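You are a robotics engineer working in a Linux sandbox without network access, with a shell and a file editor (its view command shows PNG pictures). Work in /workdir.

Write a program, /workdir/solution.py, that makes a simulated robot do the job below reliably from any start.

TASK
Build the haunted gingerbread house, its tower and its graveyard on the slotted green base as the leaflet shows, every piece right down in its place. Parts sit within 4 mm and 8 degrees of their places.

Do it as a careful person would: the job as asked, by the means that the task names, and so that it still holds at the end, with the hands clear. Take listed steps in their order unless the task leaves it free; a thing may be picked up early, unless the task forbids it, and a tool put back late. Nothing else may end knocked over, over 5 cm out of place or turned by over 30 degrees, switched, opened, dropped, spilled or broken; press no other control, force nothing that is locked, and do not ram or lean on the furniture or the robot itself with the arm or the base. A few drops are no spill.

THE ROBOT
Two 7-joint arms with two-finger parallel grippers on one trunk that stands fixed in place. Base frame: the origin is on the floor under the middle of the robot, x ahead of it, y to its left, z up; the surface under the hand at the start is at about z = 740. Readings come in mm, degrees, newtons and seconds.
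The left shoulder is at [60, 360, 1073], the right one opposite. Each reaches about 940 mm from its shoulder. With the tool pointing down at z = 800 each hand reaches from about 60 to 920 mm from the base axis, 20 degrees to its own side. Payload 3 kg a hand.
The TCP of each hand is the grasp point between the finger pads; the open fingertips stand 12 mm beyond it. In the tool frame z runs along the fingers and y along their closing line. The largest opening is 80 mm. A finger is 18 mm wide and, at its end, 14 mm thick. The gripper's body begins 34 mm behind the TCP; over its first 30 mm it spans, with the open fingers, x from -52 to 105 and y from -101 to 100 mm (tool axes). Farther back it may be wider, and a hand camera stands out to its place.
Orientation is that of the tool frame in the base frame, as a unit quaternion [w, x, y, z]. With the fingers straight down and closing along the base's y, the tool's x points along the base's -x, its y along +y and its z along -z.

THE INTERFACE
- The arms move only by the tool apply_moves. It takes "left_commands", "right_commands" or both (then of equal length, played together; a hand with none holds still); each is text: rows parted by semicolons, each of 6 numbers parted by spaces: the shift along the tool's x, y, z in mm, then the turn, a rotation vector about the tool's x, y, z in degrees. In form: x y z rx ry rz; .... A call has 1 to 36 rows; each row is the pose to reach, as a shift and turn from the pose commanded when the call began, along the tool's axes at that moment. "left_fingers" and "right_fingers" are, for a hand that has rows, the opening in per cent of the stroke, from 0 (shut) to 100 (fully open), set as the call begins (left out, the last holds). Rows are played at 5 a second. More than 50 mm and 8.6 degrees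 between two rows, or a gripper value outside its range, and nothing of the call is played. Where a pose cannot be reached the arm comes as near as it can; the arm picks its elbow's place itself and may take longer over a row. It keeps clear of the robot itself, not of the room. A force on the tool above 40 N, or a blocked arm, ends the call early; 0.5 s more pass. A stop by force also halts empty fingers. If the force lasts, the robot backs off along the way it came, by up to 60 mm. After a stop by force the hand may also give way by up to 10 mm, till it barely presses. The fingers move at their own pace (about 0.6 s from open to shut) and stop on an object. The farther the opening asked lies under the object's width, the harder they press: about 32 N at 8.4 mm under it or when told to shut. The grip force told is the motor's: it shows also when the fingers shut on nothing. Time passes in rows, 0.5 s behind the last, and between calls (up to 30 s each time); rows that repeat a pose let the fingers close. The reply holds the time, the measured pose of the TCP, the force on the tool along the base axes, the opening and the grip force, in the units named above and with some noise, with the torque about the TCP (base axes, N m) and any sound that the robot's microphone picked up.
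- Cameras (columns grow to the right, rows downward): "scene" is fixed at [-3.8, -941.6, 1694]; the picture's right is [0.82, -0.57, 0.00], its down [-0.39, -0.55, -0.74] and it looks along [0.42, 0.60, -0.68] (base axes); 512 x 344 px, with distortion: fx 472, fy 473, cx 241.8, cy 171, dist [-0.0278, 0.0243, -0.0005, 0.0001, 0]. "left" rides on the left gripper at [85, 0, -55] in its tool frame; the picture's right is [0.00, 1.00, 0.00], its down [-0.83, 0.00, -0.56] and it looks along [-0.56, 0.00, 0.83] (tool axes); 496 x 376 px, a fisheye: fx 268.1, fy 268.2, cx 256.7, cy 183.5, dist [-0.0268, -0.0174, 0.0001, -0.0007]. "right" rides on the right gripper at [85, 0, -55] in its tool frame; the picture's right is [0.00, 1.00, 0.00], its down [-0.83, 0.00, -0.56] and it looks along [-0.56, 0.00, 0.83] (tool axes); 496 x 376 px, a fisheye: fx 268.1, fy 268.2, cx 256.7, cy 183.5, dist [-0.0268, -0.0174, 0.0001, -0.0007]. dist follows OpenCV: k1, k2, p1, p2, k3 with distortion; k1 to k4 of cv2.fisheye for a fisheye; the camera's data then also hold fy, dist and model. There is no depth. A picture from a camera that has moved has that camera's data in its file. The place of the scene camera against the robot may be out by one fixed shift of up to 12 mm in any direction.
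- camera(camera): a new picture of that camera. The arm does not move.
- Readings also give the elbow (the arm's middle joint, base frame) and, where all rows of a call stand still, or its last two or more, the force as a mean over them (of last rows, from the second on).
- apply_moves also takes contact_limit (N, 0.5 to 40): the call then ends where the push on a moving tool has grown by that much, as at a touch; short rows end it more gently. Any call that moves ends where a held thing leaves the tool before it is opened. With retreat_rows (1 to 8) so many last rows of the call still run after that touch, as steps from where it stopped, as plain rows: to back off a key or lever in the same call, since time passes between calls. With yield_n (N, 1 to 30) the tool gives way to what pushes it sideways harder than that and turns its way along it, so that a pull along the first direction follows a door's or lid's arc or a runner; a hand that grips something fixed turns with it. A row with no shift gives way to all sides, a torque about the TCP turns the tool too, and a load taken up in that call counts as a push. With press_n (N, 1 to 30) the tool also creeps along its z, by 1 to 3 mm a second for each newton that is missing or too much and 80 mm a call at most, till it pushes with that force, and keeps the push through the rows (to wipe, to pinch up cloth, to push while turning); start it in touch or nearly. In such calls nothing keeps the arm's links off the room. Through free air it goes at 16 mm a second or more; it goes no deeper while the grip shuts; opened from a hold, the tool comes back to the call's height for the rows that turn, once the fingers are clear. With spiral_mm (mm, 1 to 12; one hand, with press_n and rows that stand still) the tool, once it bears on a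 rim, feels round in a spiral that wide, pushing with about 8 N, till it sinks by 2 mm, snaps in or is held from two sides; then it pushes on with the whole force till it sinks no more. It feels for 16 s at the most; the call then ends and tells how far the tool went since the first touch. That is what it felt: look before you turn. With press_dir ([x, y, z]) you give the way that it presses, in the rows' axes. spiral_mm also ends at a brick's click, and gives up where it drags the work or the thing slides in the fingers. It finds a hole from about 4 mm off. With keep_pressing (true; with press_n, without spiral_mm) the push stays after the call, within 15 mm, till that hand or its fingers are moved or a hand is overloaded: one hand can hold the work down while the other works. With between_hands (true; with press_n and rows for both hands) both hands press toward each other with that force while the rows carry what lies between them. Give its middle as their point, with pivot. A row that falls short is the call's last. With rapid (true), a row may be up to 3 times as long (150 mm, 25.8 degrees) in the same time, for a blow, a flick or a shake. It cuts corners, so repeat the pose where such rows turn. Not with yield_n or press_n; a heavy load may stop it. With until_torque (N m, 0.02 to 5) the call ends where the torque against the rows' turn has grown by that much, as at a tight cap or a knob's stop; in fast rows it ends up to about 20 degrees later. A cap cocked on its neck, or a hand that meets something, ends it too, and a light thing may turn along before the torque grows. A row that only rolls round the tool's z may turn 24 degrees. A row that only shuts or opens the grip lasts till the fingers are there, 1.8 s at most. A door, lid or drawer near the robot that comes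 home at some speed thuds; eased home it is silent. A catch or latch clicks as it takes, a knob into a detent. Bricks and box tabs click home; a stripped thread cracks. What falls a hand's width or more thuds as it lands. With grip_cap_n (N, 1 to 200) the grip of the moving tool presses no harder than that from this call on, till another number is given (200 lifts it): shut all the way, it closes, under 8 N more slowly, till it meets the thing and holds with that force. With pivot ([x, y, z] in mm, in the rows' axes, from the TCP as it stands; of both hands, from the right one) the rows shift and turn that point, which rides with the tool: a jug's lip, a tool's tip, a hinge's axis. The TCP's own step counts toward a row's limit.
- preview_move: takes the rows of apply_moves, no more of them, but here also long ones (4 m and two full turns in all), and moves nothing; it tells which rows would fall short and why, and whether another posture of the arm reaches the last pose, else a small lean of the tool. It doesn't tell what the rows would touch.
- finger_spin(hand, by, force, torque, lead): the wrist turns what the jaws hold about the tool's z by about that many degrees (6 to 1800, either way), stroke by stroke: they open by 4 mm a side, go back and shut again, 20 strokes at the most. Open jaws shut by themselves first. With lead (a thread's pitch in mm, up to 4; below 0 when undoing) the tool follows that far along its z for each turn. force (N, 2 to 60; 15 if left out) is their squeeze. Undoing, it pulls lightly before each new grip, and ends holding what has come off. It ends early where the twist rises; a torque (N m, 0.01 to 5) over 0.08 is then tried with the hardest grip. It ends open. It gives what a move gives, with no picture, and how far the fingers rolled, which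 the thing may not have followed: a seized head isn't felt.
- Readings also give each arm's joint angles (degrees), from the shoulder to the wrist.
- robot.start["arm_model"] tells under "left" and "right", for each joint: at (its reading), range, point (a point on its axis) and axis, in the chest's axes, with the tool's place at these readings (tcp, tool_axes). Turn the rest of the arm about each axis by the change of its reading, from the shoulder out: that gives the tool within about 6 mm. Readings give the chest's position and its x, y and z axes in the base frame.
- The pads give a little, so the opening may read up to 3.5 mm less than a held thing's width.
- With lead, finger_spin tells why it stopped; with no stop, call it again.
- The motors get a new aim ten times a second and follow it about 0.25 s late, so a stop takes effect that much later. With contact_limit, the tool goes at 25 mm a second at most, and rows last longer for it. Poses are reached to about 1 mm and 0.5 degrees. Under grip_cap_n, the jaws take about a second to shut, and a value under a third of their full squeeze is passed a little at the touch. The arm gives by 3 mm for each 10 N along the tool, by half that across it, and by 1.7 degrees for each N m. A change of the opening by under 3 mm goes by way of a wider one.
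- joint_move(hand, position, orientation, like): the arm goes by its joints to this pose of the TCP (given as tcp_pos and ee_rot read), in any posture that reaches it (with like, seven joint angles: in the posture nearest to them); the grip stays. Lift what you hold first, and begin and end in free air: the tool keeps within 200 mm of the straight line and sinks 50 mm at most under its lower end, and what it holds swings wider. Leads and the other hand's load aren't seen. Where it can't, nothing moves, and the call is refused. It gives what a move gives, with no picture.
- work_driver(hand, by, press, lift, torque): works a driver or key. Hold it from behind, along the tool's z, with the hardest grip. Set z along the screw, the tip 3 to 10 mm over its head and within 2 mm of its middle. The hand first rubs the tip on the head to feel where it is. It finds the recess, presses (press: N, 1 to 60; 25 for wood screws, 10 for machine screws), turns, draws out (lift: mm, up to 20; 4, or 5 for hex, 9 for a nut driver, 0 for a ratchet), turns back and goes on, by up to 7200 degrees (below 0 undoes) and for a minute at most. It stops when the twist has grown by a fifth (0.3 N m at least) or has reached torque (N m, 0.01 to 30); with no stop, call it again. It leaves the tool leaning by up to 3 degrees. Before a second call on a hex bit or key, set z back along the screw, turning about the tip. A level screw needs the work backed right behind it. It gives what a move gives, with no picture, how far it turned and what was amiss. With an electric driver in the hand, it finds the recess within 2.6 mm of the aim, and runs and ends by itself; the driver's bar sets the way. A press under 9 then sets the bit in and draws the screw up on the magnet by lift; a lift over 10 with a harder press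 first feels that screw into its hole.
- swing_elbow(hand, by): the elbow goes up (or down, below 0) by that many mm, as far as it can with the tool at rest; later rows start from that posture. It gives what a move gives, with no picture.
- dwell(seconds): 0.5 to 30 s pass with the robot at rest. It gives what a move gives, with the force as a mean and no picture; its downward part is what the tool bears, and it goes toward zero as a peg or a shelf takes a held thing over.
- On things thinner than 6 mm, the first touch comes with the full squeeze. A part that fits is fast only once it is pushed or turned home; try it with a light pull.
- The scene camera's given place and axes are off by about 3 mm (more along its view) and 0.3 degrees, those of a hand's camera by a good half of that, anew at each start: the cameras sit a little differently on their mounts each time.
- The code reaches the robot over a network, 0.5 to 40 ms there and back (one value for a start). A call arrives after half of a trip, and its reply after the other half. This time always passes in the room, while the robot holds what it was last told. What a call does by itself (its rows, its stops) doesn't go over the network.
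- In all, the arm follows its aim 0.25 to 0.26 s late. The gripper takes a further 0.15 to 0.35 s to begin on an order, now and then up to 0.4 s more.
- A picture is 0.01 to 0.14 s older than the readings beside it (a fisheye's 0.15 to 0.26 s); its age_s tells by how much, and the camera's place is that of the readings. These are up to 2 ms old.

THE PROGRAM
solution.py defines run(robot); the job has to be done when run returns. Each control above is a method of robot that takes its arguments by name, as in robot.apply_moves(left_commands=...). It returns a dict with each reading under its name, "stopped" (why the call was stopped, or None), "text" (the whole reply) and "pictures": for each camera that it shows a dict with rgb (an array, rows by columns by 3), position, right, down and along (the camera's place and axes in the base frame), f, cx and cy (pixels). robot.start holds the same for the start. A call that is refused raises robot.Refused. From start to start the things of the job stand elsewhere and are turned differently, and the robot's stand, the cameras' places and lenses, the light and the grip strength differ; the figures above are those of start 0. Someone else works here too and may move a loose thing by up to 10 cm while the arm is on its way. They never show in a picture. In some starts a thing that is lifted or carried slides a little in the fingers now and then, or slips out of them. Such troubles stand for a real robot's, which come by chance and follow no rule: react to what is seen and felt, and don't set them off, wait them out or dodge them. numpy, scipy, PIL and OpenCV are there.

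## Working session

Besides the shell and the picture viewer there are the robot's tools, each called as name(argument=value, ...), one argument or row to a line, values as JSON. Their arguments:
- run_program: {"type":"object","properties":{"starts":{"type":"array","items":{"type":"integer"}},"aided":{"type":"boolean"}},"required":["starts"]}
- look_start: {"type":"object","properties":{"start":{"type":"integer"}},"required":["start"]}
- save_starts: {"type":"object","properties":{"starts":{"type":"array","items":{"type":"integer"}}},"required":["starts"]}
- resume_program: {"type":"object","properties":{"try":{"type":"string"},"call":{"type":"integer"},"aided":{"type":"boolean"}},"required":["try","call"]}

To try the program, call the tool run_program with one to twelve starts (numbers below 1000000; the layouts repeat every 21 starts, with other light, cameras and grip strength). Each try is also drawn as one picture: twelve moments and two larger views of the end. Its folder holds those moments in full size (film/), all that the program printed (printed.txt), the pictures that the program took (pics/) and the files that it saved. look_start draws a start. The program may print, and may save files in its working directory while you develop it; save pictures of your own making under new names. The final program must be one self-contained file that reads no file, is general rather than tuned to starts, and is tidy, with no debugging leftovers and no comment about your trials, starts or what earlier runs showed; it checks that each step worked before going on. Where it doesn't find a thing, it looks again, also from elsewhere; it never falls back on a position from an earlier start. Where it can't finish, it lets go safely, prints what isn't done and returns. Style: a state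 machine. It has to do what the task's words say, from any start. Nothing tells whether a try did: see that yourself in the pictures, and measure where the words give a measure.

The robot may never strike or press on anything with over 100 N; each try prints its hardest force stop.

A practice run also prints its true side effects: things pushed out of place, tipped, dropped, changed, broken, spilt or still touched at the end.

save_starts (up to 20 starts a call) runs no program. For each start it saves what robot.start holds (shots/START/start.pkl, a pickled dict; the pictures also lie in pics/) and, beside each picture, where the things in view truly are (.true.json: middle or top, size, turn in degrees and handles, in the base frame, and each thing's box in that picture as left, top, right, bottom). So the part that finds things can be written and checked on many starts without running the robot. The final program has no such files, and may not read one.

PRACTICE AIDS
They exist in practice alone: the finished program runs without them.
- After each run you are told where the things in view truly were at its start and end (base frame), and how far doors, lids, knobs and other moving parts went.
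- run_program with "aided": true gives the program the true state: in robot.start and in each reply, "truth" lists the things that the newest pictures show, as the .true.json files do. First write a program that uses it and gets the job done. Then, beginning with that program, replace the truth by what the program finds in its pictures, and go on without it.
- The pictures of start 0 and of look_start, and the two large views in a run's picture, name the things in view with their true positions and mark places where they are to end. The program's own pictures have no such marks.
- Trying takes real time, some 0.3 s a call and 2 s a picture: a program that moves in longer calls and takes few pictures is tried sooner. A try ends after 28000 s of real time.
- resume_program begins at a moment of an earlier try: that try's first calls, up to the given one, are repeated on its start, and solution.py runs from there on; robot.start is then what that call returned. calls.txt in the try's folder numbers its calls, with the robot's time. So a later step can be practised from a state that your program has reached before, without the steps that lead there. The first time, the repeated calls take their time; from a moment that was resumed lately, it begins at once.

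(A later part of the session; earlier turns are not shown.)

```bash
cd /workdir/dev; cat src/45_plan.py src/50_body.py
```

```text
@dataclass
class Leg:
    """One carrying of a part: where it is let go and by how many of its sides it is turned there;
    the hand, the grasp and its width, and the posture and the opening for picking it up."""
    cost: float
    part: Thing
    place: Place
    twist: int
    hand: str
    grasp: np.ndarray
    width: float
    joints: np.ndarray
    opening: float


def heading_costs(part):
    """The cost of each twist at the part's place, for showing another side than the leaflet does."""
    kind = part.kind
    return (20 if kind.faces == 1 else 3) * part.faced * (np.arange(kind.sides) % (kind.sides // kind.faces) > 0)


# Round patches all over the bench and beside it, each as its middle and two rings of points.
PATCHES = np.array([(np.vstack([[0, 0], circle(13, 6), circle(26, 12)]) + middle) @ np.eye(2, 3)
                    for middle in product(range(-465, 466, 15), range(-120, 121, 15))])


class Ways:
    """The ways in which a part can be carried from where it is."""
    STOPOVER = 3.0

    def __init__(self, world, arms, part):
        self.world, self.arms, self.part = world, arms, part
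        self.terrain, self.grasps = Terrain(world.seen(part)), grasps_of(part.kind)
        self.start = self.at(part.pose, part.seated)

    def at(self, pose, seated=True):
        return [stances(self.terrain, self.arms[hand], self.grasps, pose, seated) for hand in HANDS]

    def costs(self, start, end):
        """The cost of each way between two poses: by the twist at the end, hand, side and number."""
        return np.array([[here.pick_cost + np.roll(there.put_cost, -twist, 0) for here, there in zip(start, end)]
                         for twist in range(self.part.kind.sides)])

    def leg(self, place, end, later):
        """The best leg to this place, given what each twist there costs later."""
        costs = self.costs(self.start, end) + np.reshape(later, (-1, 1, 1, 1))
        twist, hand, side, number = np.unravel_index(costs.argmin(), costs.shape)
        here = self.start[hand]
        return Leg(costs.min(), self.part, place, twist, HANDS[hand], self.grasps.tools[side, number],
                   self.grasps.widths[number], here.joints[side, number], here.pick_opening[side, number])

    def rests(self):
        """Places on level, free patches beside the base where the part can be laid, in each way and heading."""
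        world, part = self.world, self.part
        patches = carry(world.bench.pose, PATCHES)
        patches[..., 2] = world.floor(patches) + 20
        middles = patches[:, 0]
        free = (np.ptp(patches[..., 2], axis=1) == 0) & (self.terrain.room(patches) > 19)
        free &= np.linalg.norm(middles - world.base.middle, axis=1) > 190
        nearest = np.min([np.linalg.norm(middles - other.middle, axis=1) for other in world.seen(part)], axis=0)
        merits = np.minimum(nearest, 130) - 0.2 * np.linalg.norm(middles - part.middle, axis=1) - 0.2 * middles[:, 0]
        for _ in range(2):
            if free.any():
                middle = middles[free][merits[free].argmax()]
                free &= np.linalg.norm(middles - middle, axis=1) > 100
                for tilt, heading in product(part.kind.rests[bool(part.kind.peg):], range(0, 360, 60)):
                    pose = shift(*middle) @ turn(z=heading) @ turn(x=tilt) @ shift(*-part.shape.middle)
                    yield Place(0, part.name, inverse(world.bench.pose) @ world.laid_down(part.shape, pose), "bench", False)

    def by_way_of(self, stops, end, headings):
        """The first legs of the ways on which the part is let go at one of these stops and gripped anew."""
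        for stop in stops:
            middle = self.at(self.world.goal(stop), stop.socket)
            onward = self.costs(middle, end).min((1, 2, 3))
            later = [np.min(onward + np.roll(headings, -twist)) for twist in range(len(onward))]
            yield self.leg(stop, middle, np.array(later) + self.STOPOVER + (stop.on == "base") + 2 * (not stop.socket))

    def first_leg(self, place):
        """The first leg of the best way to this place of the leaflet."""
        end, headings = self.at(self.world.goal(place)), heading_costs(self.part)
        legs = [self.leg(place, end, headings)]
        if max(min(here.pick_cost.min() for here in self.start), min(there.put_cost.min() for there in end)) < np.inf:
            for stops, worth_trying in ((self.world.sockets(self.part), 6), (self.rests(), 10)):
                if min(leg.cost for leg in legs) > worth_trying:
                    legs += self.by_way_of(stops, end, headings)
        return min(legs, key=lambda leg: leg.cost)


def best_leg(world, arms, place):
    """The first leg for filling this place with one of the parts seen; None if there is no way."""
    legs = [Ways(world, arms, part).first_leg(place) for part in world.spare_parts(place.kind) if part.pose is not None]
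    return min((leg for leg in legs if leg.cost < np.inf), key=lambda leg: leg.cost, default=None)


def leg_aside(world, arms, part):
    """The leg that puts a part aside where it is handy; None if there is none."""
    ways = Ways(world, arms, part)
    sockets = [socket for socket in world.sockets(part) if socket.on == "bench"]
    for stops in (sockets, ways.rests()):
        middles = [(stop, ways.at(world.goal(stop), stop.socket)) for stop in stops]
        legs = [ways.leg(stop, middle, min(there.pick_cost.min() for there in middle)) for stop, middle in middles]
        if any(leg.cost < np.inf for leg in legs):
            return min(legs, key=lambda leg: leg.cost)
    return None


def rehearsal(world):
    """Fills the open places of a copy of the world one by one, yielding the copy and the place before each."""
    world = world.copy()
    for place in world.open_places():
        yield world, place
        place.part = world.spare_parts(place.kind)[0]
        place.part.pose, place.part.seated, place.part.doubt = world.goal(place), True, 0


def hardest_place(world, arms, base_pose):
    """The highest cost of letting a part go at one of the open places, with the base at this pose."""
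    world, worst = world.copy(), 0.0
    world.put_ground(world.base, base_pose)
    for part in world.spare_parts():
        part.pose = None
    for later, place in rehearsal(world):
        terrain, grasps = Terrain(later.seen()), grasps_of(KINDS[place.kind])
        worst = max(worst, min(stances(terrain, arm, grasps, later.goal(place), True).put_cost.min() for arm in arms.values()))
        if worst == np.inf:
            break
    return worst


def shut_in(world, arms):
    """The loose parts that will be much harder to pick up in their turn than they are now."""
    def pick_cost(within, part):
        return min(here.pick_cost.min() for here in Ways(within, arms, part).start)

    parts = []
    for later, place in rehearsal(world):
        part = later.spare_parts(place.kind)[0]
        now = world.parts[later.parts.index(part)]
        if part.pose is not None and not part.seated and (cost := pick_cost(later, part)) > 6:
            parts += [now] * bool(cost > pick_cost(world, now) + 4)
    return parts


# ----------------------------------------------------------------------------------------------
# Sliding the base to where the hands can reach all of it
# ----------------------------------------------------------------------------------------------

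BASE_RIM = np.unique(BASE.edges["at"][:, :2].round(), axis=0) @ np.eye(2, 3) - 7.5 * UP


def better_base_pose(world, arms):
    """A pose square on the mat for the base, if its places are out of reach where it stands; else None."""
    if hardest_place(world, arms, world.base.pose) < 8:
        return None
    poses = [world.bench.pose @ shift(0, -nearer, BASE_Z - RACK_Z) for nearer in (0, 30, 60)]
    costs = [hardest_place(world, arms, pose) + 0.3 * number for number, pose in enumerate(poses)]
    return poses[np.argmin(costs)] if min(costs) < 8 else None


def base_path(world, goal):
    """Close poses that lead the base to the goal, clear of the racks and, where it can be, of loose parts."""
    start, step, half = world.base.pose, 5.0, 14
    swing = (yaw_of(goal) - yaw_of(start) + 180) % 360 - 180
    shares = np.linspace(0, 1, 12 + int(abs(swing) / 3))
    offsets = step * np.stack(np.meshgrid(*[np.arange(-half, half + 1)] * 2, [0], indexing="ij"), -1)[:, :, 0]
    loose = [part for part in world.spare_parts() if part.pose is not None and part.kind.peg and not part.seated]
    terrains = Terrain(world.seen(world.base, *world.borne_by(world.base), *loose)), Terrain(loose)
    middles = [shift(*(share * (goal - start)[:3, 3])) @ start @ turn(z=share * swing) for share in shares]
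    totals = [np.where(offsets.any(-1), 1e6, 0).astype(np.float32)]
    for middle in middles[1:]:
        fixed, movable = (terrain.room(carry(middle, BASE_RIM) + offsets[:, :, None]) for terrain in terrains)
        costs = 5 * np.clip(7 - fixed, 0, 7) ** 2 + 3 * (movable < 7) + np.linalg.norm(offsets, axis=-1) / 100
        totals.append(cv2.erode(totals[-1], np.ones((3, 3))) + costs.astype(np.float32))
    cell, path = np.array([half, half]), []
    for middle, before in zip(middles[:0:-1], totals[-2::-1]):
        path.append(shift(*offsets[tuple(cell)]) @ middle)
        cells = np.clip(cell + np.array(list(product((0, -1, 1), repeat=2))), 0, 2 * half)
        cell = cells[before[tuple(cells.T)].argmin()]
    return path[::-1]


def swept_parts(world, path):
    """The loose parts that the base would touch on this path."""
    return [part for part in world.spare_parts() if part.pose is not None and not part.seated
            and Terrain([part]).room(carry(np.array(path), BASE_RIM)).min() < 5]


# ----------------------------------------------------------------------------------------------
# Moving the arms
# ----------------------------------------------------------------------------------------------

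class Setback(Exception):
    """A step did not go as meant."""


ROW_SHIFT, ROW_TURN, CALL_ROWS = 45.0, 8.0, 36
JOINT_WEIGHTS = np.array([1.6, 1.4, 1.0, 1.0, 0.6, 0.6, 0.35])
DETOURS = np.array([(-back, 0, up) for back in (0, 50, 130, 250) for up in (0, 30, 70, 120, 180, 260)][1:], float)


def between(start, goal, step=ROW_SHIFT):
    """Poses on the straight way from start to goal, a row apart; the last is the goal."""
    distance, angle = apart(start, goal)
    shares = np.linspace(0, 1, 1 + max(1, int(np.ceil(max(distance / step, angle / ROW_TURN)))))[1:]
    spin = rotation_vector(start[:3, :3].T @ goal[:3, :3])
    return [shift(*(share * (goal - start)[:3, 3])) @ start @ turn(*(share * spin)) for share in shares]


def as_rows(start, poses):
    steps = inverse(start) @ np.array(poses)
    rows = np.hstack([steps[:, :3, 3], rotation_vector(steps[:, :3, :3])])
    return "; ".join(" ".join(f"{value:.3f}" for value in row) for row in rows)


class Body:
    """The robot with its newest readings, what each hand holds (a part and its pose in the tool), and
    each hand's drift: the move from where it reads as being to where its camera last showed it to be."""

    def __init__(self, robot, world):
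        self.robot, self.world, self.reading = robot, world, robot.start
        chest = pose_of(robot.start["chest position"], np.array(robot.start["chest axes"]).T)
        self.arms = {hand: Arm(robot.start["arm_model"][hand], chest) for hand in HANDS}
        self.loads, self.drifts = {hand: None for hand in HANDS}, {hand: np.eye(4) for hand in HANDS}

    def tool(self, hand):
        w, x, y, z = self.reading[f"{hand}_ee_rot"]
        return self.drifts[hand] @ pose_of(self.reading[f"{hand}_tcp_pos"], Rotation.from_quat([x, y, z, w]).as_matrix())

    def joints(self, hand):
        return self.arms[hand].solve(self.tool(hand)[None], np.array([self.reading[f"{hand}_joint angles"]]))[0][0]

    def gap(self, hand):
        return self.reading[f"{hand}_finger_gap"]

    def balls(self, hand):
        """Balls that cover this arm, its hand and its load as they stand."""
        balls = self.arms[hand].all_balls(self.joints(hand)[None])[0]
        if self.loads[hand]:
            part, in_tool = self.loads[hand]
            balls = np.vstack([balls, [*carry(self.tool(hand) @ in_tool, part.shape.middle), part.shape.radius]])
        return balls

    def place_loads(self):
        """Notes in the world where the parts in the hands now are."""
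        for hand, load in self.loads.items():
            if load:
                load[0].pose = self.tool(hand) @ load[1]

    def terrain(self, *but):
        return Terrain(self.world.seen(*but, *(load[0] for load in self.loads.values() if load)))

    def play(self, hand, poses, opening=None, **options):
        """Takes the tool through these poses. Returns why it was stopped, if it was."""
        poses = list(poses)
        while poses:
            start = self.tool(hand)
            turns = np.linalg.norm(rotation_vector(start[:3, :3].T @ np.array(poses)[:CALL_ROWS - 1, :3, :3]), axis=1)
            count = max(1, (np.maximum.accumulate(turns) < 150).sum())
            call, poses = between(start, poses[0])[:-1][:1] + poses[:count], poses[count:]
            orders = {f"{hand}_commands": as_rows(start, call), **options}
            if opening is not None:
                orders[f"{hand}_fingers"], opening = float(np.clip(100 * opening / STROKE, 0, 100)), None
            self.reading = self.robot.apply_moves(**orders)
            if self.reading["stopped"]:
                return self.reading["stopped"]
            if apart(self.tool(hand), call[-1])[0] > 25:
                return "the arm fell short"
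        return None

    def slide(self, hand, goal, step=ROW_SHIFT, **options):
        """A straight move."""
        return self.play(hand, between(self.tool(hand), goal, step), **options)

    def settle(self, hand, goal, within):
        """Small moves until the tool reads as being at the goal."""
        for _ in range(3):
            distance, angle = apart(self.tool(hand), goal)
            if distance < within and angle < 2 * within:
                break
            self.slide(hand, goal, 15)

    def fingers(self, hand, opening):
        self.play(hand, [self.tool(hand)], opening)

    def rest(self):
        self.reading = self.robot.dwell(seconds=0.5)

    def room_along(self, hand, postures, terrain, others, gap):
        """The room around the arm, its hand and its load at each posture."""
        arm = self.arms[hand]
        tools, balls = arm.forward(postures)[0], arm.all_balls(postures)
        rooms = [terrain.finger_room(tools, gap), terrain.arm_room(tools, arm.balls(postures)) + 2,
                 ball_gap(balls, others) - 10, ball_gap(balls[:, -len(HAND_BALLS):], arm.trunk) - 10]
        if self.loads[hand]:
            part, in_tool = self.loads[hand]
            rooms.append(terrain.room(carry(tools @ in_tool, part.shape.skin[::2])))
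        return np.min(rooms, axis=0)

    def route(self, hand, goal, terrain, gap):
        """Legs of close postures that lead to the goal posture through free air; None if there are none."""
        arm, others = self.arms[hand], self.balls(OTHER[hand])
        ends = np.array([self.joints(hand), goal])
        end_tools = arm.forward(ends)[0]
        end_rooms = self.room_along(hand, ends, terrain, others, gap)
        nodes = [ends, [arm.home, np.r_[arm.home[:6], ends[0, 6]], np.r_[arm.home[:6], ends[1, 6]]]]
        for joints, tool in zip(ends, end_tools):
            postures, strain = arm.solve(np.array([shift(*way) @ tool for way in DETOURS]), np.tile(joints, (len(DETOURS), 1)))
            nodes.append(postures[np.isfinite(strain)])
        nodes = np.concatenate(nodes)

        def is_free(postures):
            away = np.linalg.norm(arm.forward(postures)[0][:, None, :3, 3] - end_tools[:, :3, 3], axis=2)
            wanted = np.minimum(14, (np.minimum(end_rooms, 6) - 1.5 + 0.08 * np.maximum(0, away - 50)).min(1))
            return self.room_along(hand, postures, terrain, others, gap) >= wanted

        def leg(a, b):
            return np.linspace(nodes[a], nodes[b], 2 + int(np.linalg.norm((nodes[a] - nodes[b]) * JOINT_WEIGHTS) / 1.5))

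        nodes = nodes[is_free(nodes) | (np.arange(len(nodes)) < 2)]
        lengths = 8 + np.linalg.norm((nodes[:, None] - nodes) * JOINT_WEIGHTS, axis=2)
        checked = set()
        for _ in range(400):
            before = dijkstra(lengths, indices=1, return_predecessors=True)[1]
            if before[0] < 0:
                return None
            path = [0]
            while path[-1] != 1:
                path.append(before[path[-1]])
            for a, b in zip(path, path[1:]):
                if (a, b) not in checked and not is_free(leg(a, b)).all():
                    lengths[a, b] = lengths[b, a] = 0
                    break
                checked.add((a, b))
            else:
                return [leg(a, b) for a, b in zip(path, path[1:])]
        return None

    def travel(self, hand, goal, opening=None):
        """Takes the arm to this posture through free air, moving the other arm away if need be."""
        terrain, gap = self.terrain(), max(self.gap(hand), opening or 0)
        crowded = ball_gap(self.arms[hand].all_balls(goal[None]), self.balls(OTHER[hand]))[0] < 20
        legs = None if crowded else self.route(hand, goal, terrain, gap)
        if legs is None and not self.is_parked(OTHER[hand]) and goal is not self.arms[hand].home:
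            self.park(OTHER[hand])
            legs = self.route(hand, goal, terrain, gap)
        if legs is None:
            raise Setback(f"no free way for the {hand} arm")
        poses = [self.tool(hand)]
        for leg in legs:
            tools = self.arms[hand].forward(leg)[0]
            for tool, beyond in zip(tools, tools[1:]):
                distance, angle = apart(poses[-1], beyond)
                if distance > ROW_SHIFT or angle > ROW_TURN:
                    poses += between(poses[-1], tool)
            poses += between(poses[-1], tools[-1]) + [tools[-1]]
        stopped = self.play(hand, poses[1:-1], opening)
        if stopped:
            raise Setback(f"the {hand} arm was stopped on its way: {stopped}")

    def is_parked(self, hand):
        return np.linalg.norm(self.tool(hand)[:3, 3] - self.arms[hand].forward(self.arms[hand].home[None])[0][0, :3, 3]) < 30

    def park(self, hand):
        if not self.is_parked(hand):
            self.travel(hand, self.arms[hand].home)
```

```bash
cd /workdir/dev; cat src/60_view.py
```

```text
# ----------------------------------------------------------------------------------------------
# Pictures
# ----------------------------------------------------------------------------------------------

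# Each colour in a balanced picture, as (red less green, blue less green, log of brightness):
# its middle, the way in which shade spreads it, and its width across that way.
PALETTE = {
    PALE: ((0.17, -0.16, 0.10), (-0.02, 0.00, 0.20), 0.030),
    BLUE: ((-0.10, 0.05, 0.02), (-0.01, 0.01, 0.10), 0.019),
    WOOD: ((0.43, -0.35, 0.01), (-0.03, 0.00, 0.10), 0.030),
    GREEN: ((-0.09, -0.37, -0.24), (0.01, 0.02, 0.10), 0.035),
    BISCUIT: ((0.76, -0.46, -0.56), (-0.18, 0.08, 0.30), 0.090),
    PURPLE: ((0.51, 0.40, -0.34), (-0.01, -0.08, 0.13), 0.081),
    ORANGE: ((0.95, -0.62, -0.25), (-0.05, 0.05, 0.25), 0.090),
    BRICK: ((0.77, -0.19, -0.96), (-0.20, 0.02, 0.28), 0.146),
    STONE: ((0.33, -0.26, -0.19), (-0.06, 0.03, 0.24), 0.073),
    LIQUORICE: ((0.49, -0.22, -1.15), (-0.17, 0.04, 0.44), 0.103),
    YELLOW: ((0.42, -0.95, -0.30), (0.00, 0.05, 0.30), 0.080),
    BLACK: ((0.08, -0.08, -1.60), (0.00, 0.00, 0.40), 0.100),
}
# How far a pixel that looks like one colour (column) still speaks for another (row).
KINSHIP = np.eye(len(PALETTE) + 1, len(PALETTE), dtype=np.float32)
KINSHIP[PALE, STONE] = KINSHIP[STONE, PALE] = KINSHIP[BISCUIT, YELLOW] = 1.0
KINSHIP[BISCUIT, [ORANGE, BRICK]] = KINSHIP[[ORANGE, BRICK], BISCUIT] = KINSHIP[LIQUORICE, [BRICK, BLACK]] = 0.6
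# The logs of red and of blue over green for the table, the mat, the racks and the base.
BACKDROP = np.array([(0.16, -0.18), (-0.10, 0.05), (0.37, -0.45), (-0.08, -0.40)])


@lru_cache(maxsize=32)
def gripper_shape(gap):
    """The fingers at this gap and the hand's body, for telling what they hide."""
    low, high = gripper_boxes(gap)
    return Shape([block(*zip(a, b), PALE, 100) for a, b in zip(low - 1, high + 1)][:2 * len(FINGER) + 4])


def colour_features(rgb):
    level = rgb.mean(-1) + 8
    return np.stack([(rgb[..., 0] - rgb[..., 1]) / level, (rgb[..., 2] - rgb[..., 1]) / level, np.log(level)], -1)


def sample(image, pixels):
    """The image's values at these places (any array of column and row)."""
    flat = pixels.reshape(-1, 2).astype(np.float32)
    flat = np.pad(flat, ((0, -len(flat) % 256 + 256), (0, 0))).reshape(-1, 256, 2)
    values = cv2.remap(image, flat, None, cv2.INTER_LINEAR, borderMode=cv2.BORDER_REPLICATE)
    return values.reshape(-1, *image.shape[2:])[:pixels.size // 2].reshape(pixels.shape[:-1] + image.shape[2:])


class Camera:
    """What has been learnt of a hand's camera: its true pose in the one given, and its colour cast."""

    def __init__(self):
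        self.mount, self.tints = np.eye(4), np.zeros((200, 200), np.float32)

    def learn_tints(self, rgb):
        logs = np.log(rgb[:250:3, ::3][rgb[:250:3, ::3, 1] > 50] + 4)
        self.tints += np.histogram2d(logs[:, 0] - logs[:, 1], logs[:, 2] - logs[:, 1], 200, [(-1.005, 0.995)] * 2)[0]

    def gains(self):
        """The gains of red, green and blue that bring the backdrop to its usual colours."""
        density = cv2.GaussianBlur(self.tints, (0, 0), 2.5) ** 0.25
        match = sum(density[x - 25:x + 26, y - 25:y + 26] for x, y in np.rint(100 + 100 * BACKDROP).astype(int))
        red, blue = (np.array(np.unravel_index(match.argmax(), match.shape)) - 25) / 100
        return np.exp([-red, 0, -blue]).astype(np.float32)


class View:
    """A hand camera's picture, with the grippers (shape and pose) as they stood. Its drift is the twist
    by which the arm's true place differs from the one that was read."""

    def __init__(self, picture, camera, grippers):
        self.camera, self.grippers, self.drift = camera, grippers, np.eye(4)
        axes = Rotation.from_matrix(np.array([picture["right"], picture["down"], picture["along"]]).T)
        self.given = pose_of(picture["position"], axes.as_matrix())
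        self.focal, self.centre = np.array([picture["f"], picture["fy"]]), np.array([picture["cx"], picture["cy"]])
        self.bend = np.r_[np.array(picture["dist"])[::-1], 1.0]
        self.rgb = cv2.GaussianBlur(np.asarray(picture["rgb"], np.float32), (0, 0), 0.6)
        camera.learn_tints(self.rgb)

    @property
    def pose(self):
        return self.given @ self.drift @ self.camera.mount

    @property
    def eye(self):
        return self.pose[:3, 3]

    def features(self):
        features = colour_features(self.rgb * self.camera.gains())
        near = [np.linalg.norm(features[..., :2] - PALETTE[colour][0][:2], axis=-1) < 0.08 for colour in (BLUE, GREEN)]
        levels = np.concatenate([features[..., 2][mask] - PALETTE[colour][0][2] for mask, colour in zip(near, (BLUE, GREEN))])
        features[..., 2] -= np.median(levels) if len(levels) > 2000 else np.percentile(features[..., 2], 75)
        return features

    @cached_property
    def percentages(self):
        """For each colour, a picture of how likely each pixel is to show it. Black means a small dark spot,
        icing a thin bright line, and yellow a hue that is yellower than biscuit."""
        features, odds = self.features(), np.zeros((len(PALETTE), *self.rgb.shape[:2]), np.float32)
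        for colour, (middle, streak, width) in PALETTE.items():
            whiten = np.linalg.inv(np.linalg.cholesky(np.outer(streak, streak) + np.diag([width, width, 0.12]) ** 2))
            off = cv2.transform(features, np.column_stack([whiten, -whiten @ middle]))
            odds[colour] = np.linalg.det(whiten) / (1 + np.einsum("ijk,ijk->ij", off, off) / 7) ** 5
        chances = np.tensordot(KINSHIP, odds, 1) / (odds.sum(0) + 0.3)
        dip = cv2.morphologyEx(np.log(self.rgb[..., 0] + 8), cv2.MORPH_BLACKHAT, np.ones((11, 11)))
        ridge = cv2.dilate(cv2.morphologyEx(np.log(self.rgb[..., 2] + 8), cv2.MORPH_TOPHAT, np.ones((9, 9))), np.ones((3, 3)))
        redness, blueness = features[..., 0], features[..., 1]
        chances[BLACK], chances[ICING] = dip / (dip + 0.2), np.clip(ridge / 0.5 - 0.2, 0, 1)
        chances[YELLOW] = np.clip((-blueness / np.maximum(redness - blueness, 0.9) - 0.4) / 0.2, 0, 1)
        return np.rint(100 * chances).astype(np.uint8)

    def chances(self, colour):
        return self.percentages[colour] * np.float32(0.01)

    @cached_property
    def relief(self):
        """How much each pixel's brightness stands out from that of the pale ones around it, from 0 to 1."""
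        level = np.clip(100 * self.features()[..., 2] + 170, 0, 255)
        size = round(55 * self.focal[0] / np.clip(self.eye[2] - TABLE_Z, 110, 400)) | 1
        neutral = 255 * (np.indices(level.shape).sum(0) % 2)
        excess = level - cv2.medianBlur(np.where(self.chances(PALE) > 0.6, level, neutral).astype(np.uint8), size) - 0.5
        return cv2.morphologyEx(np.clip(np.maximum(excess, -0.5 * excess) / 7 - 0.4, 0, 1), cv2.MORPH_CLOSE, np.ones((5, 5)))

    def chance(self, colours, pixels):
        """How likely each place in the picture (the first axis goes with the colours) shows its colour."""
        found = np.zeros(pixels.shape[:-1], np.float32)
        for colour in np.unique(colours):
            found[colours == colour] = 0.01 * sample(self.percentages[colour], pixels[colours == colour])
        return found

    def pixels(self, points):
        pose = self.pose
        x, y, z = pose[:3, :3].T @ (points - pose[:3, 3]).reshape(-1, 3).T
        off_axis = np.sqrt(x * x + y * y) + 1e-9
        angle = np.minimum(np.arctan2(off_axis, z), 1.4)
        bent = angle * np.polyval(self.bend, angle * angle) / off_axis
        pixels = [x * bent * self.focal[0] + self.centre[0], y * bent * self.focal[1] + self.centre[1]]
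        return np.stack(pixels, 1).reshape(*points.shape[:-1], 2)

    def scale(self, points):
        """Pixels to a millimetre at these points."""
        return self.focal[0] / np.linalg.norm(points - self.eye, axis=-1)

    def rays(self, pixels):
        flat = (pixels - self.centre) / self.focal
        angle = bent = np.maximum(np.linalg.norm(flat, axis=-1, keepdims=True), 1e-9)
        for _ in range(5):
            angle = np.minimum(bent / np.polyval(self.bend, angle ** 2), 1.4)
        return np.concatenate([flat / bent * np.sin(angle), np.cos(angle)], -1) @ self.pose[:3, :3].T

    def bare(self, screens):
        """A picture that is one where the view shows none of these screens (shape and pose)."""
        height, width = self.rgb.shape[:2]
        pixels = np.stack(np.meshgrid(np.arange(1.5, width, 4), np.arange(1.5, height, 4)), -1)
        free = in_sight(self.eye, self.eye + 3000 * self.rays(pixels.reshape(-1, 2)), screens).reshape(pixels.shape[:2])
        return cv2.erode(cv2.resize(free.astype(np.float32), (width, height)), np.ones((3, 3)))

    @cached_property
    def field(self):
        """A picture that is one where the view is good and shows no gripper."""
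        inside = np.zeros(self.rgb.shape[:2], np.float32)
        cv2.circle(inside, np.rint(self.centre).astype(int), round(0.92 * self.focal[0]), 1, -1)
        return np.pad((inside * self.bare(self.grippers))[2:-2, 2:-2], 2)

    def sees(self, points, things):
        """Which points lie in the picture, with no gripper and none of these things before them."""
        pixels = self.pixels(points)
        seen = ((pixels > 3) & (pixels < np.array(self.rgb.shape[1::-1]) - 4)).all(1)
        seen &= np.linalg.norm((pixels - self.centre) / self.focal, axis=1) < 0.92
        seen[seen] = in_sight(self.eye, points[seen], self.grippers + screens_of(things))
        return seen


def screens_of(things):
    return [(thing.shape, thing.pose) for thing in things]


def in_sight(eye, points, screens):
    """Which points the eye sees past these screens (shape and pose)."""
    seen = np.ones(len(points), bool)
    if len(points):
        rays, reach = unit(points - eye), np.linalg.norm(points - eye, axis=1)
        for shape, pose in screens:
            way = carry(pose, shape.middle) - eye
            if ((rays @ way) ** 2).max() > way @ way - shape.radius ** 2:
                seen &= shape.entry(pose, eye, rays) > reach - 1.5
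    return seen


# ----------------------------------------------------------------------------------------------
# Fitting the models to the pictures
# ----------------------------------------------------------------------------------------------

MOUNT_SPREAD, DRIFT_SPREAD = (2, 2, 2.5, 0.2, 0.2, 0.2), (1.2, 1.2, 1.2, 0.15, 0.15, 0.15)


def twisted(twist):
    return shift(*twist[:3]) @ turn(*twist[3:])


def twist_of(pose):
    return np.r_[pose[:3, 3], rotation_vector(pose[:3, :3])]


@dataclass
class Guess:
    """A pose for a thing. It may differ from the first one by a twist (mm and degrees, in the frame
    given) of about this spread."""
    thing: Thing
    first: np.ndarray
    frame: np.ndarray
    spread: tuple
    twist: np.ndarray = field(default_factory=lambda: np.zeros(6))

    @property
    def pose(self):
        return self.frame @ twisted(self.twist) @ inverse(self.frame) @ self.first


def level_guess(thing, pose, across=20.0, up=0.01, tilt=0.001, heading=30.0):
    return Guess(thing, pose, shift(*carry(pose, thing.shape.middle)), (across, across, up, tilt, tilt, heading))


@dataclass
class Matches:
    """Edge points of a model, each with the picture's edge nearby: how far outward that lies (pixels),
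    how clear it is (0 to 1), how a move of the point shows across the edge, the point's length, and
    the chance that its colour goes on beyond it."""
    at: np.ndarray
    offset: np.ndarray
    clarity: np.ndarray
    slope: np.ndarray
    length: np.ndarray
    beyond: np.ndarray


def visible_outline(view, shape, pose, others):
    """The outline's points that the view sees, their pixels, and the outward ways in the picture."""
    edges = shape.outline(pose, view.eye)
    margin = edges["inward"] * (1.5 / view.scale(edges["at"]))[:, None]
    edges = edges[view.sees(np.concatenate([edges["at"] + margin, edges["at"] - margin]), others).reshape(2, -1).all(0)]
    pixels, ahead, inside = view.pixels(edges["at"] + np.array([0 * edges["along"], edges["along"], edges["inward"]]))
    outward = unit((ahead - pixels)[:, ::-1] * (1, -1))
    return edges, pixels, -outward * np.sign(dot(outward, inside - pixels))[:, None]


def match_edges(view, shape, pose, others, reach):
    """Searches across the model's outline, up to reach (mm), for the picture's edges."""
    edges, pixels, outward = visible_outline(view, shape, pose, others)
    scale, rows = view.scale(edges["at"]), np.arange(len(edges))
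    reach = np.clip(reach * scale, 1.6, 16)
    steps = np.arange(-4 - 2 * np.ceil(reach.max(initial=0)), 5 + 2 * np.ceil(reach.max(initial=0))) / 2
    line = pixels[:, None] + steps[:, None] * outward[:, None]
    rgb = sum(sample(view.rgb, line + side * (outward[:, ::-1] * (1, -1))[:, None]) for side in (-1, 0, 1)) / 3
    rise = np.linalg.norm(rgb[:, 2:] - rgb[:, :-2], axis=2)
    contrast = rise[:, 3:-3] / (rgb[:, 4:-4].mean(2) + 30)
    before, peak, after = rise[:, 2:-4], rise[:, 3:-3], rise[:, 4:-2]
    chance = view.chance(edges["colour"], line)
    inside, outside = np.maximum(chance[:, :-8], chance[:, 2:-6]), chance[:, 8:]
    clarity = contrast / (contrast + 0.06) * (0.3 + 0.7 * inside) * (1 - 0.6 * outside) * ((peak >= before) & (peak > after))
    away = np.abs(steps[4:-4]) / reach[:, None]
    best = (clarity * np.where(away <= 1, 1 - 0.4 * away ** 2, 0)).argmax(1)
    before, peak, after = before[rows, best], peak[rows, best], after[rows, best]
    offset = steps[4:-4][best] + 0.25 * (after - before) / np.maximum(2 * peak - before - after, 1e-6)
    slope = np.stack([dot(view.pixels(edges["at"] + 0.1 * axis) - pixels, outward) / 0.1 for axis in np.eye(3)], 1)
    clarity = clarity[rows, best] * (away[rows, best] <= 1)
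    beyond = chance[:, -1] * ~np.isin(edges["colour"], (PALE, STONE))
    return Matches(edges["at"], np.where(clarity > 0, offset, 0), clarity, slope, edges["length"] * scale, beyond)


def twist_rates(frame, matches):
    """How the matched points move across their edges, for each part of a twist in this frame."""
    slope, arm = matches.slope @ frame[:3, :3], (matches.at - frame[:3, 3]) @ frame[:3, :3]
    return np.hstack([slope, np.radians(np.cross(arm, slope))])


def fit(views, guesses, things, reaches, drifting=False, cameras=()):
    """Moves the guesses until the models' outlines lie on the pictures' edges, and with them the views'
    drifts, if asked, and the mounts of the cameras named. The things may hide the outlines."""
    drifters = list(views) if drifting else []
    unknowns = [*guesses, *drifters, *cameras]
    spreads = [guess.spread for guess in guesses] + [DRIFT_SPREAD] * len(drifters) + [MOUNT_SPREAD] * len(cameras)
    prior = np.concatenate(spreads) ** -2.0
    for reach in reaches:
        rates, offsets, weights, limits = [], [], [], []
        for view, guess in product(views, guesses):
            found = match_edges(view, guess.thing.shape, guess.pose, [t for t in things if t is not guess.thing], reach)
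            own, seeing = twist_rates(guess.frame @ shift(*guess.twist[:3]), found), -twist_rates(view.pose, found)
            rates.append(np.hstack([own * (unknown is guess) + seeing * (unknown is view or unknown is view.camera)
                                    for unknown in unknowns]))
            scale = view.scale(found.at)
            offsets.append(found.offset)
            weights.append(found.clarity ** 2 * found.length / 6 / (0.3 ** 2 + (0.25 * scale) ** 2))
            limits.append(np.maximum(0.5, 0.3 * reach * scale))
        rates, offsets, weights, limits = map(np.concatenate, (rates, offsets, weights, limits))
        twists = np.concatenate([guess.twist for guess in guesses] + [twist_of(view.drift) for view in drifters]
                                + [twist_of(camera.mount) for camera in cameras])
        step = np.zeros(len(prior))
        for slack in (3, 1.7, 1, 1):
            trust = weights / (1 + ((offsets - rates @ step) / (slack * limits)) ** 2) ** 2
            stiffness = rates.T @ (rates * trust[:, None]) + np.diag(prior)
            step = np.linalg.solve(stiffness, rates.T @ (trust * offsets) - prior * twists)
        twists = iter((twists + step).reshape(-1, 6))
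        for guess in guesses:
            guess.twist = next(twists)
        for view in drifters:
            view.drift = twisted(next(twists))
        for camera in cameras:
            camera.mount = twisted(next(twists))


def facing_spots(view, shape, pose):
    """The spots on the shape's faces that are turned to the view: places, colours, areas in pixels."""
    at, normals = carry(pose, shape.spots["at"]), shape.spots["normal"] @ pose[:3, :3].T
    facing = dot(unit(view.eye - at), normals)
    keep = facing > 0.15
    return at[keep], shape.spots["colour"][keep], (shape.spots["area"] * facing * view.scale(at) ** 2)[keep]


@dataclass
class Verdict:
    """How well pictures bear out a pose: the shares of the outline that lie on clear edges and of the
    faces that have their colour, the share of the surroundings that have it too, and the length
    of outline seen (pixels)."""
    edges: float
    inside: float
    around: float
    seen: float


def judge(views, shape, pose, others):
    sums = np.zeros(4)
    for view in views:
        found = match_edges(view, shape, pose, others, 1.5)
        at, colours, areas = facing_spots(view, shape, pose)
        areas = areas * view.sees(at, others)
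        close = 1 / (1 + (found.offset / np.maximum(0.8, 0.7 * view.scale(found.at))) ** 4)
        sums += (found.length @ (np.minimum(1, found.clarity / 0.45) * close),
                 found.length.sum() * (areas @ view.chance(colours, view.pixels(at))) / max(areas.sum(), 1e-6),
                 found.length @ found.beyond, found.length.sum())
    return Verdict(*(sums[:3] / max(sums[3], 1e-6)), sums[3])


def mark_shares(views, kind, poses, others):
    """For each of these poses of the same form, how well their colours show at the marks that the
    views would see, and how much of the marks they would see at all."""
    at, normals = carry(poses, kind.marks["at"]), kind.marks["normal"] @ np.swapaxes(poses[..., :3, :3], -1, -2)
    shown, seen = np.zeros((2, len(poses)))
    for view in views:
        weights = np.clip(3 * dot(unit(view.eye - at), normals) - 0.5, 0, 1) * view.scale(at)
        weights *= view.sees(at.reshape(-1, 3), others).reshape(weights.shape)
        shown += dot(weights, view.chance(kind.marks["colour"], view.pixels(at).swapaxes(0, 1)).T - 0.25)
        seen += weights.sum(1)
    return shown, seen
```

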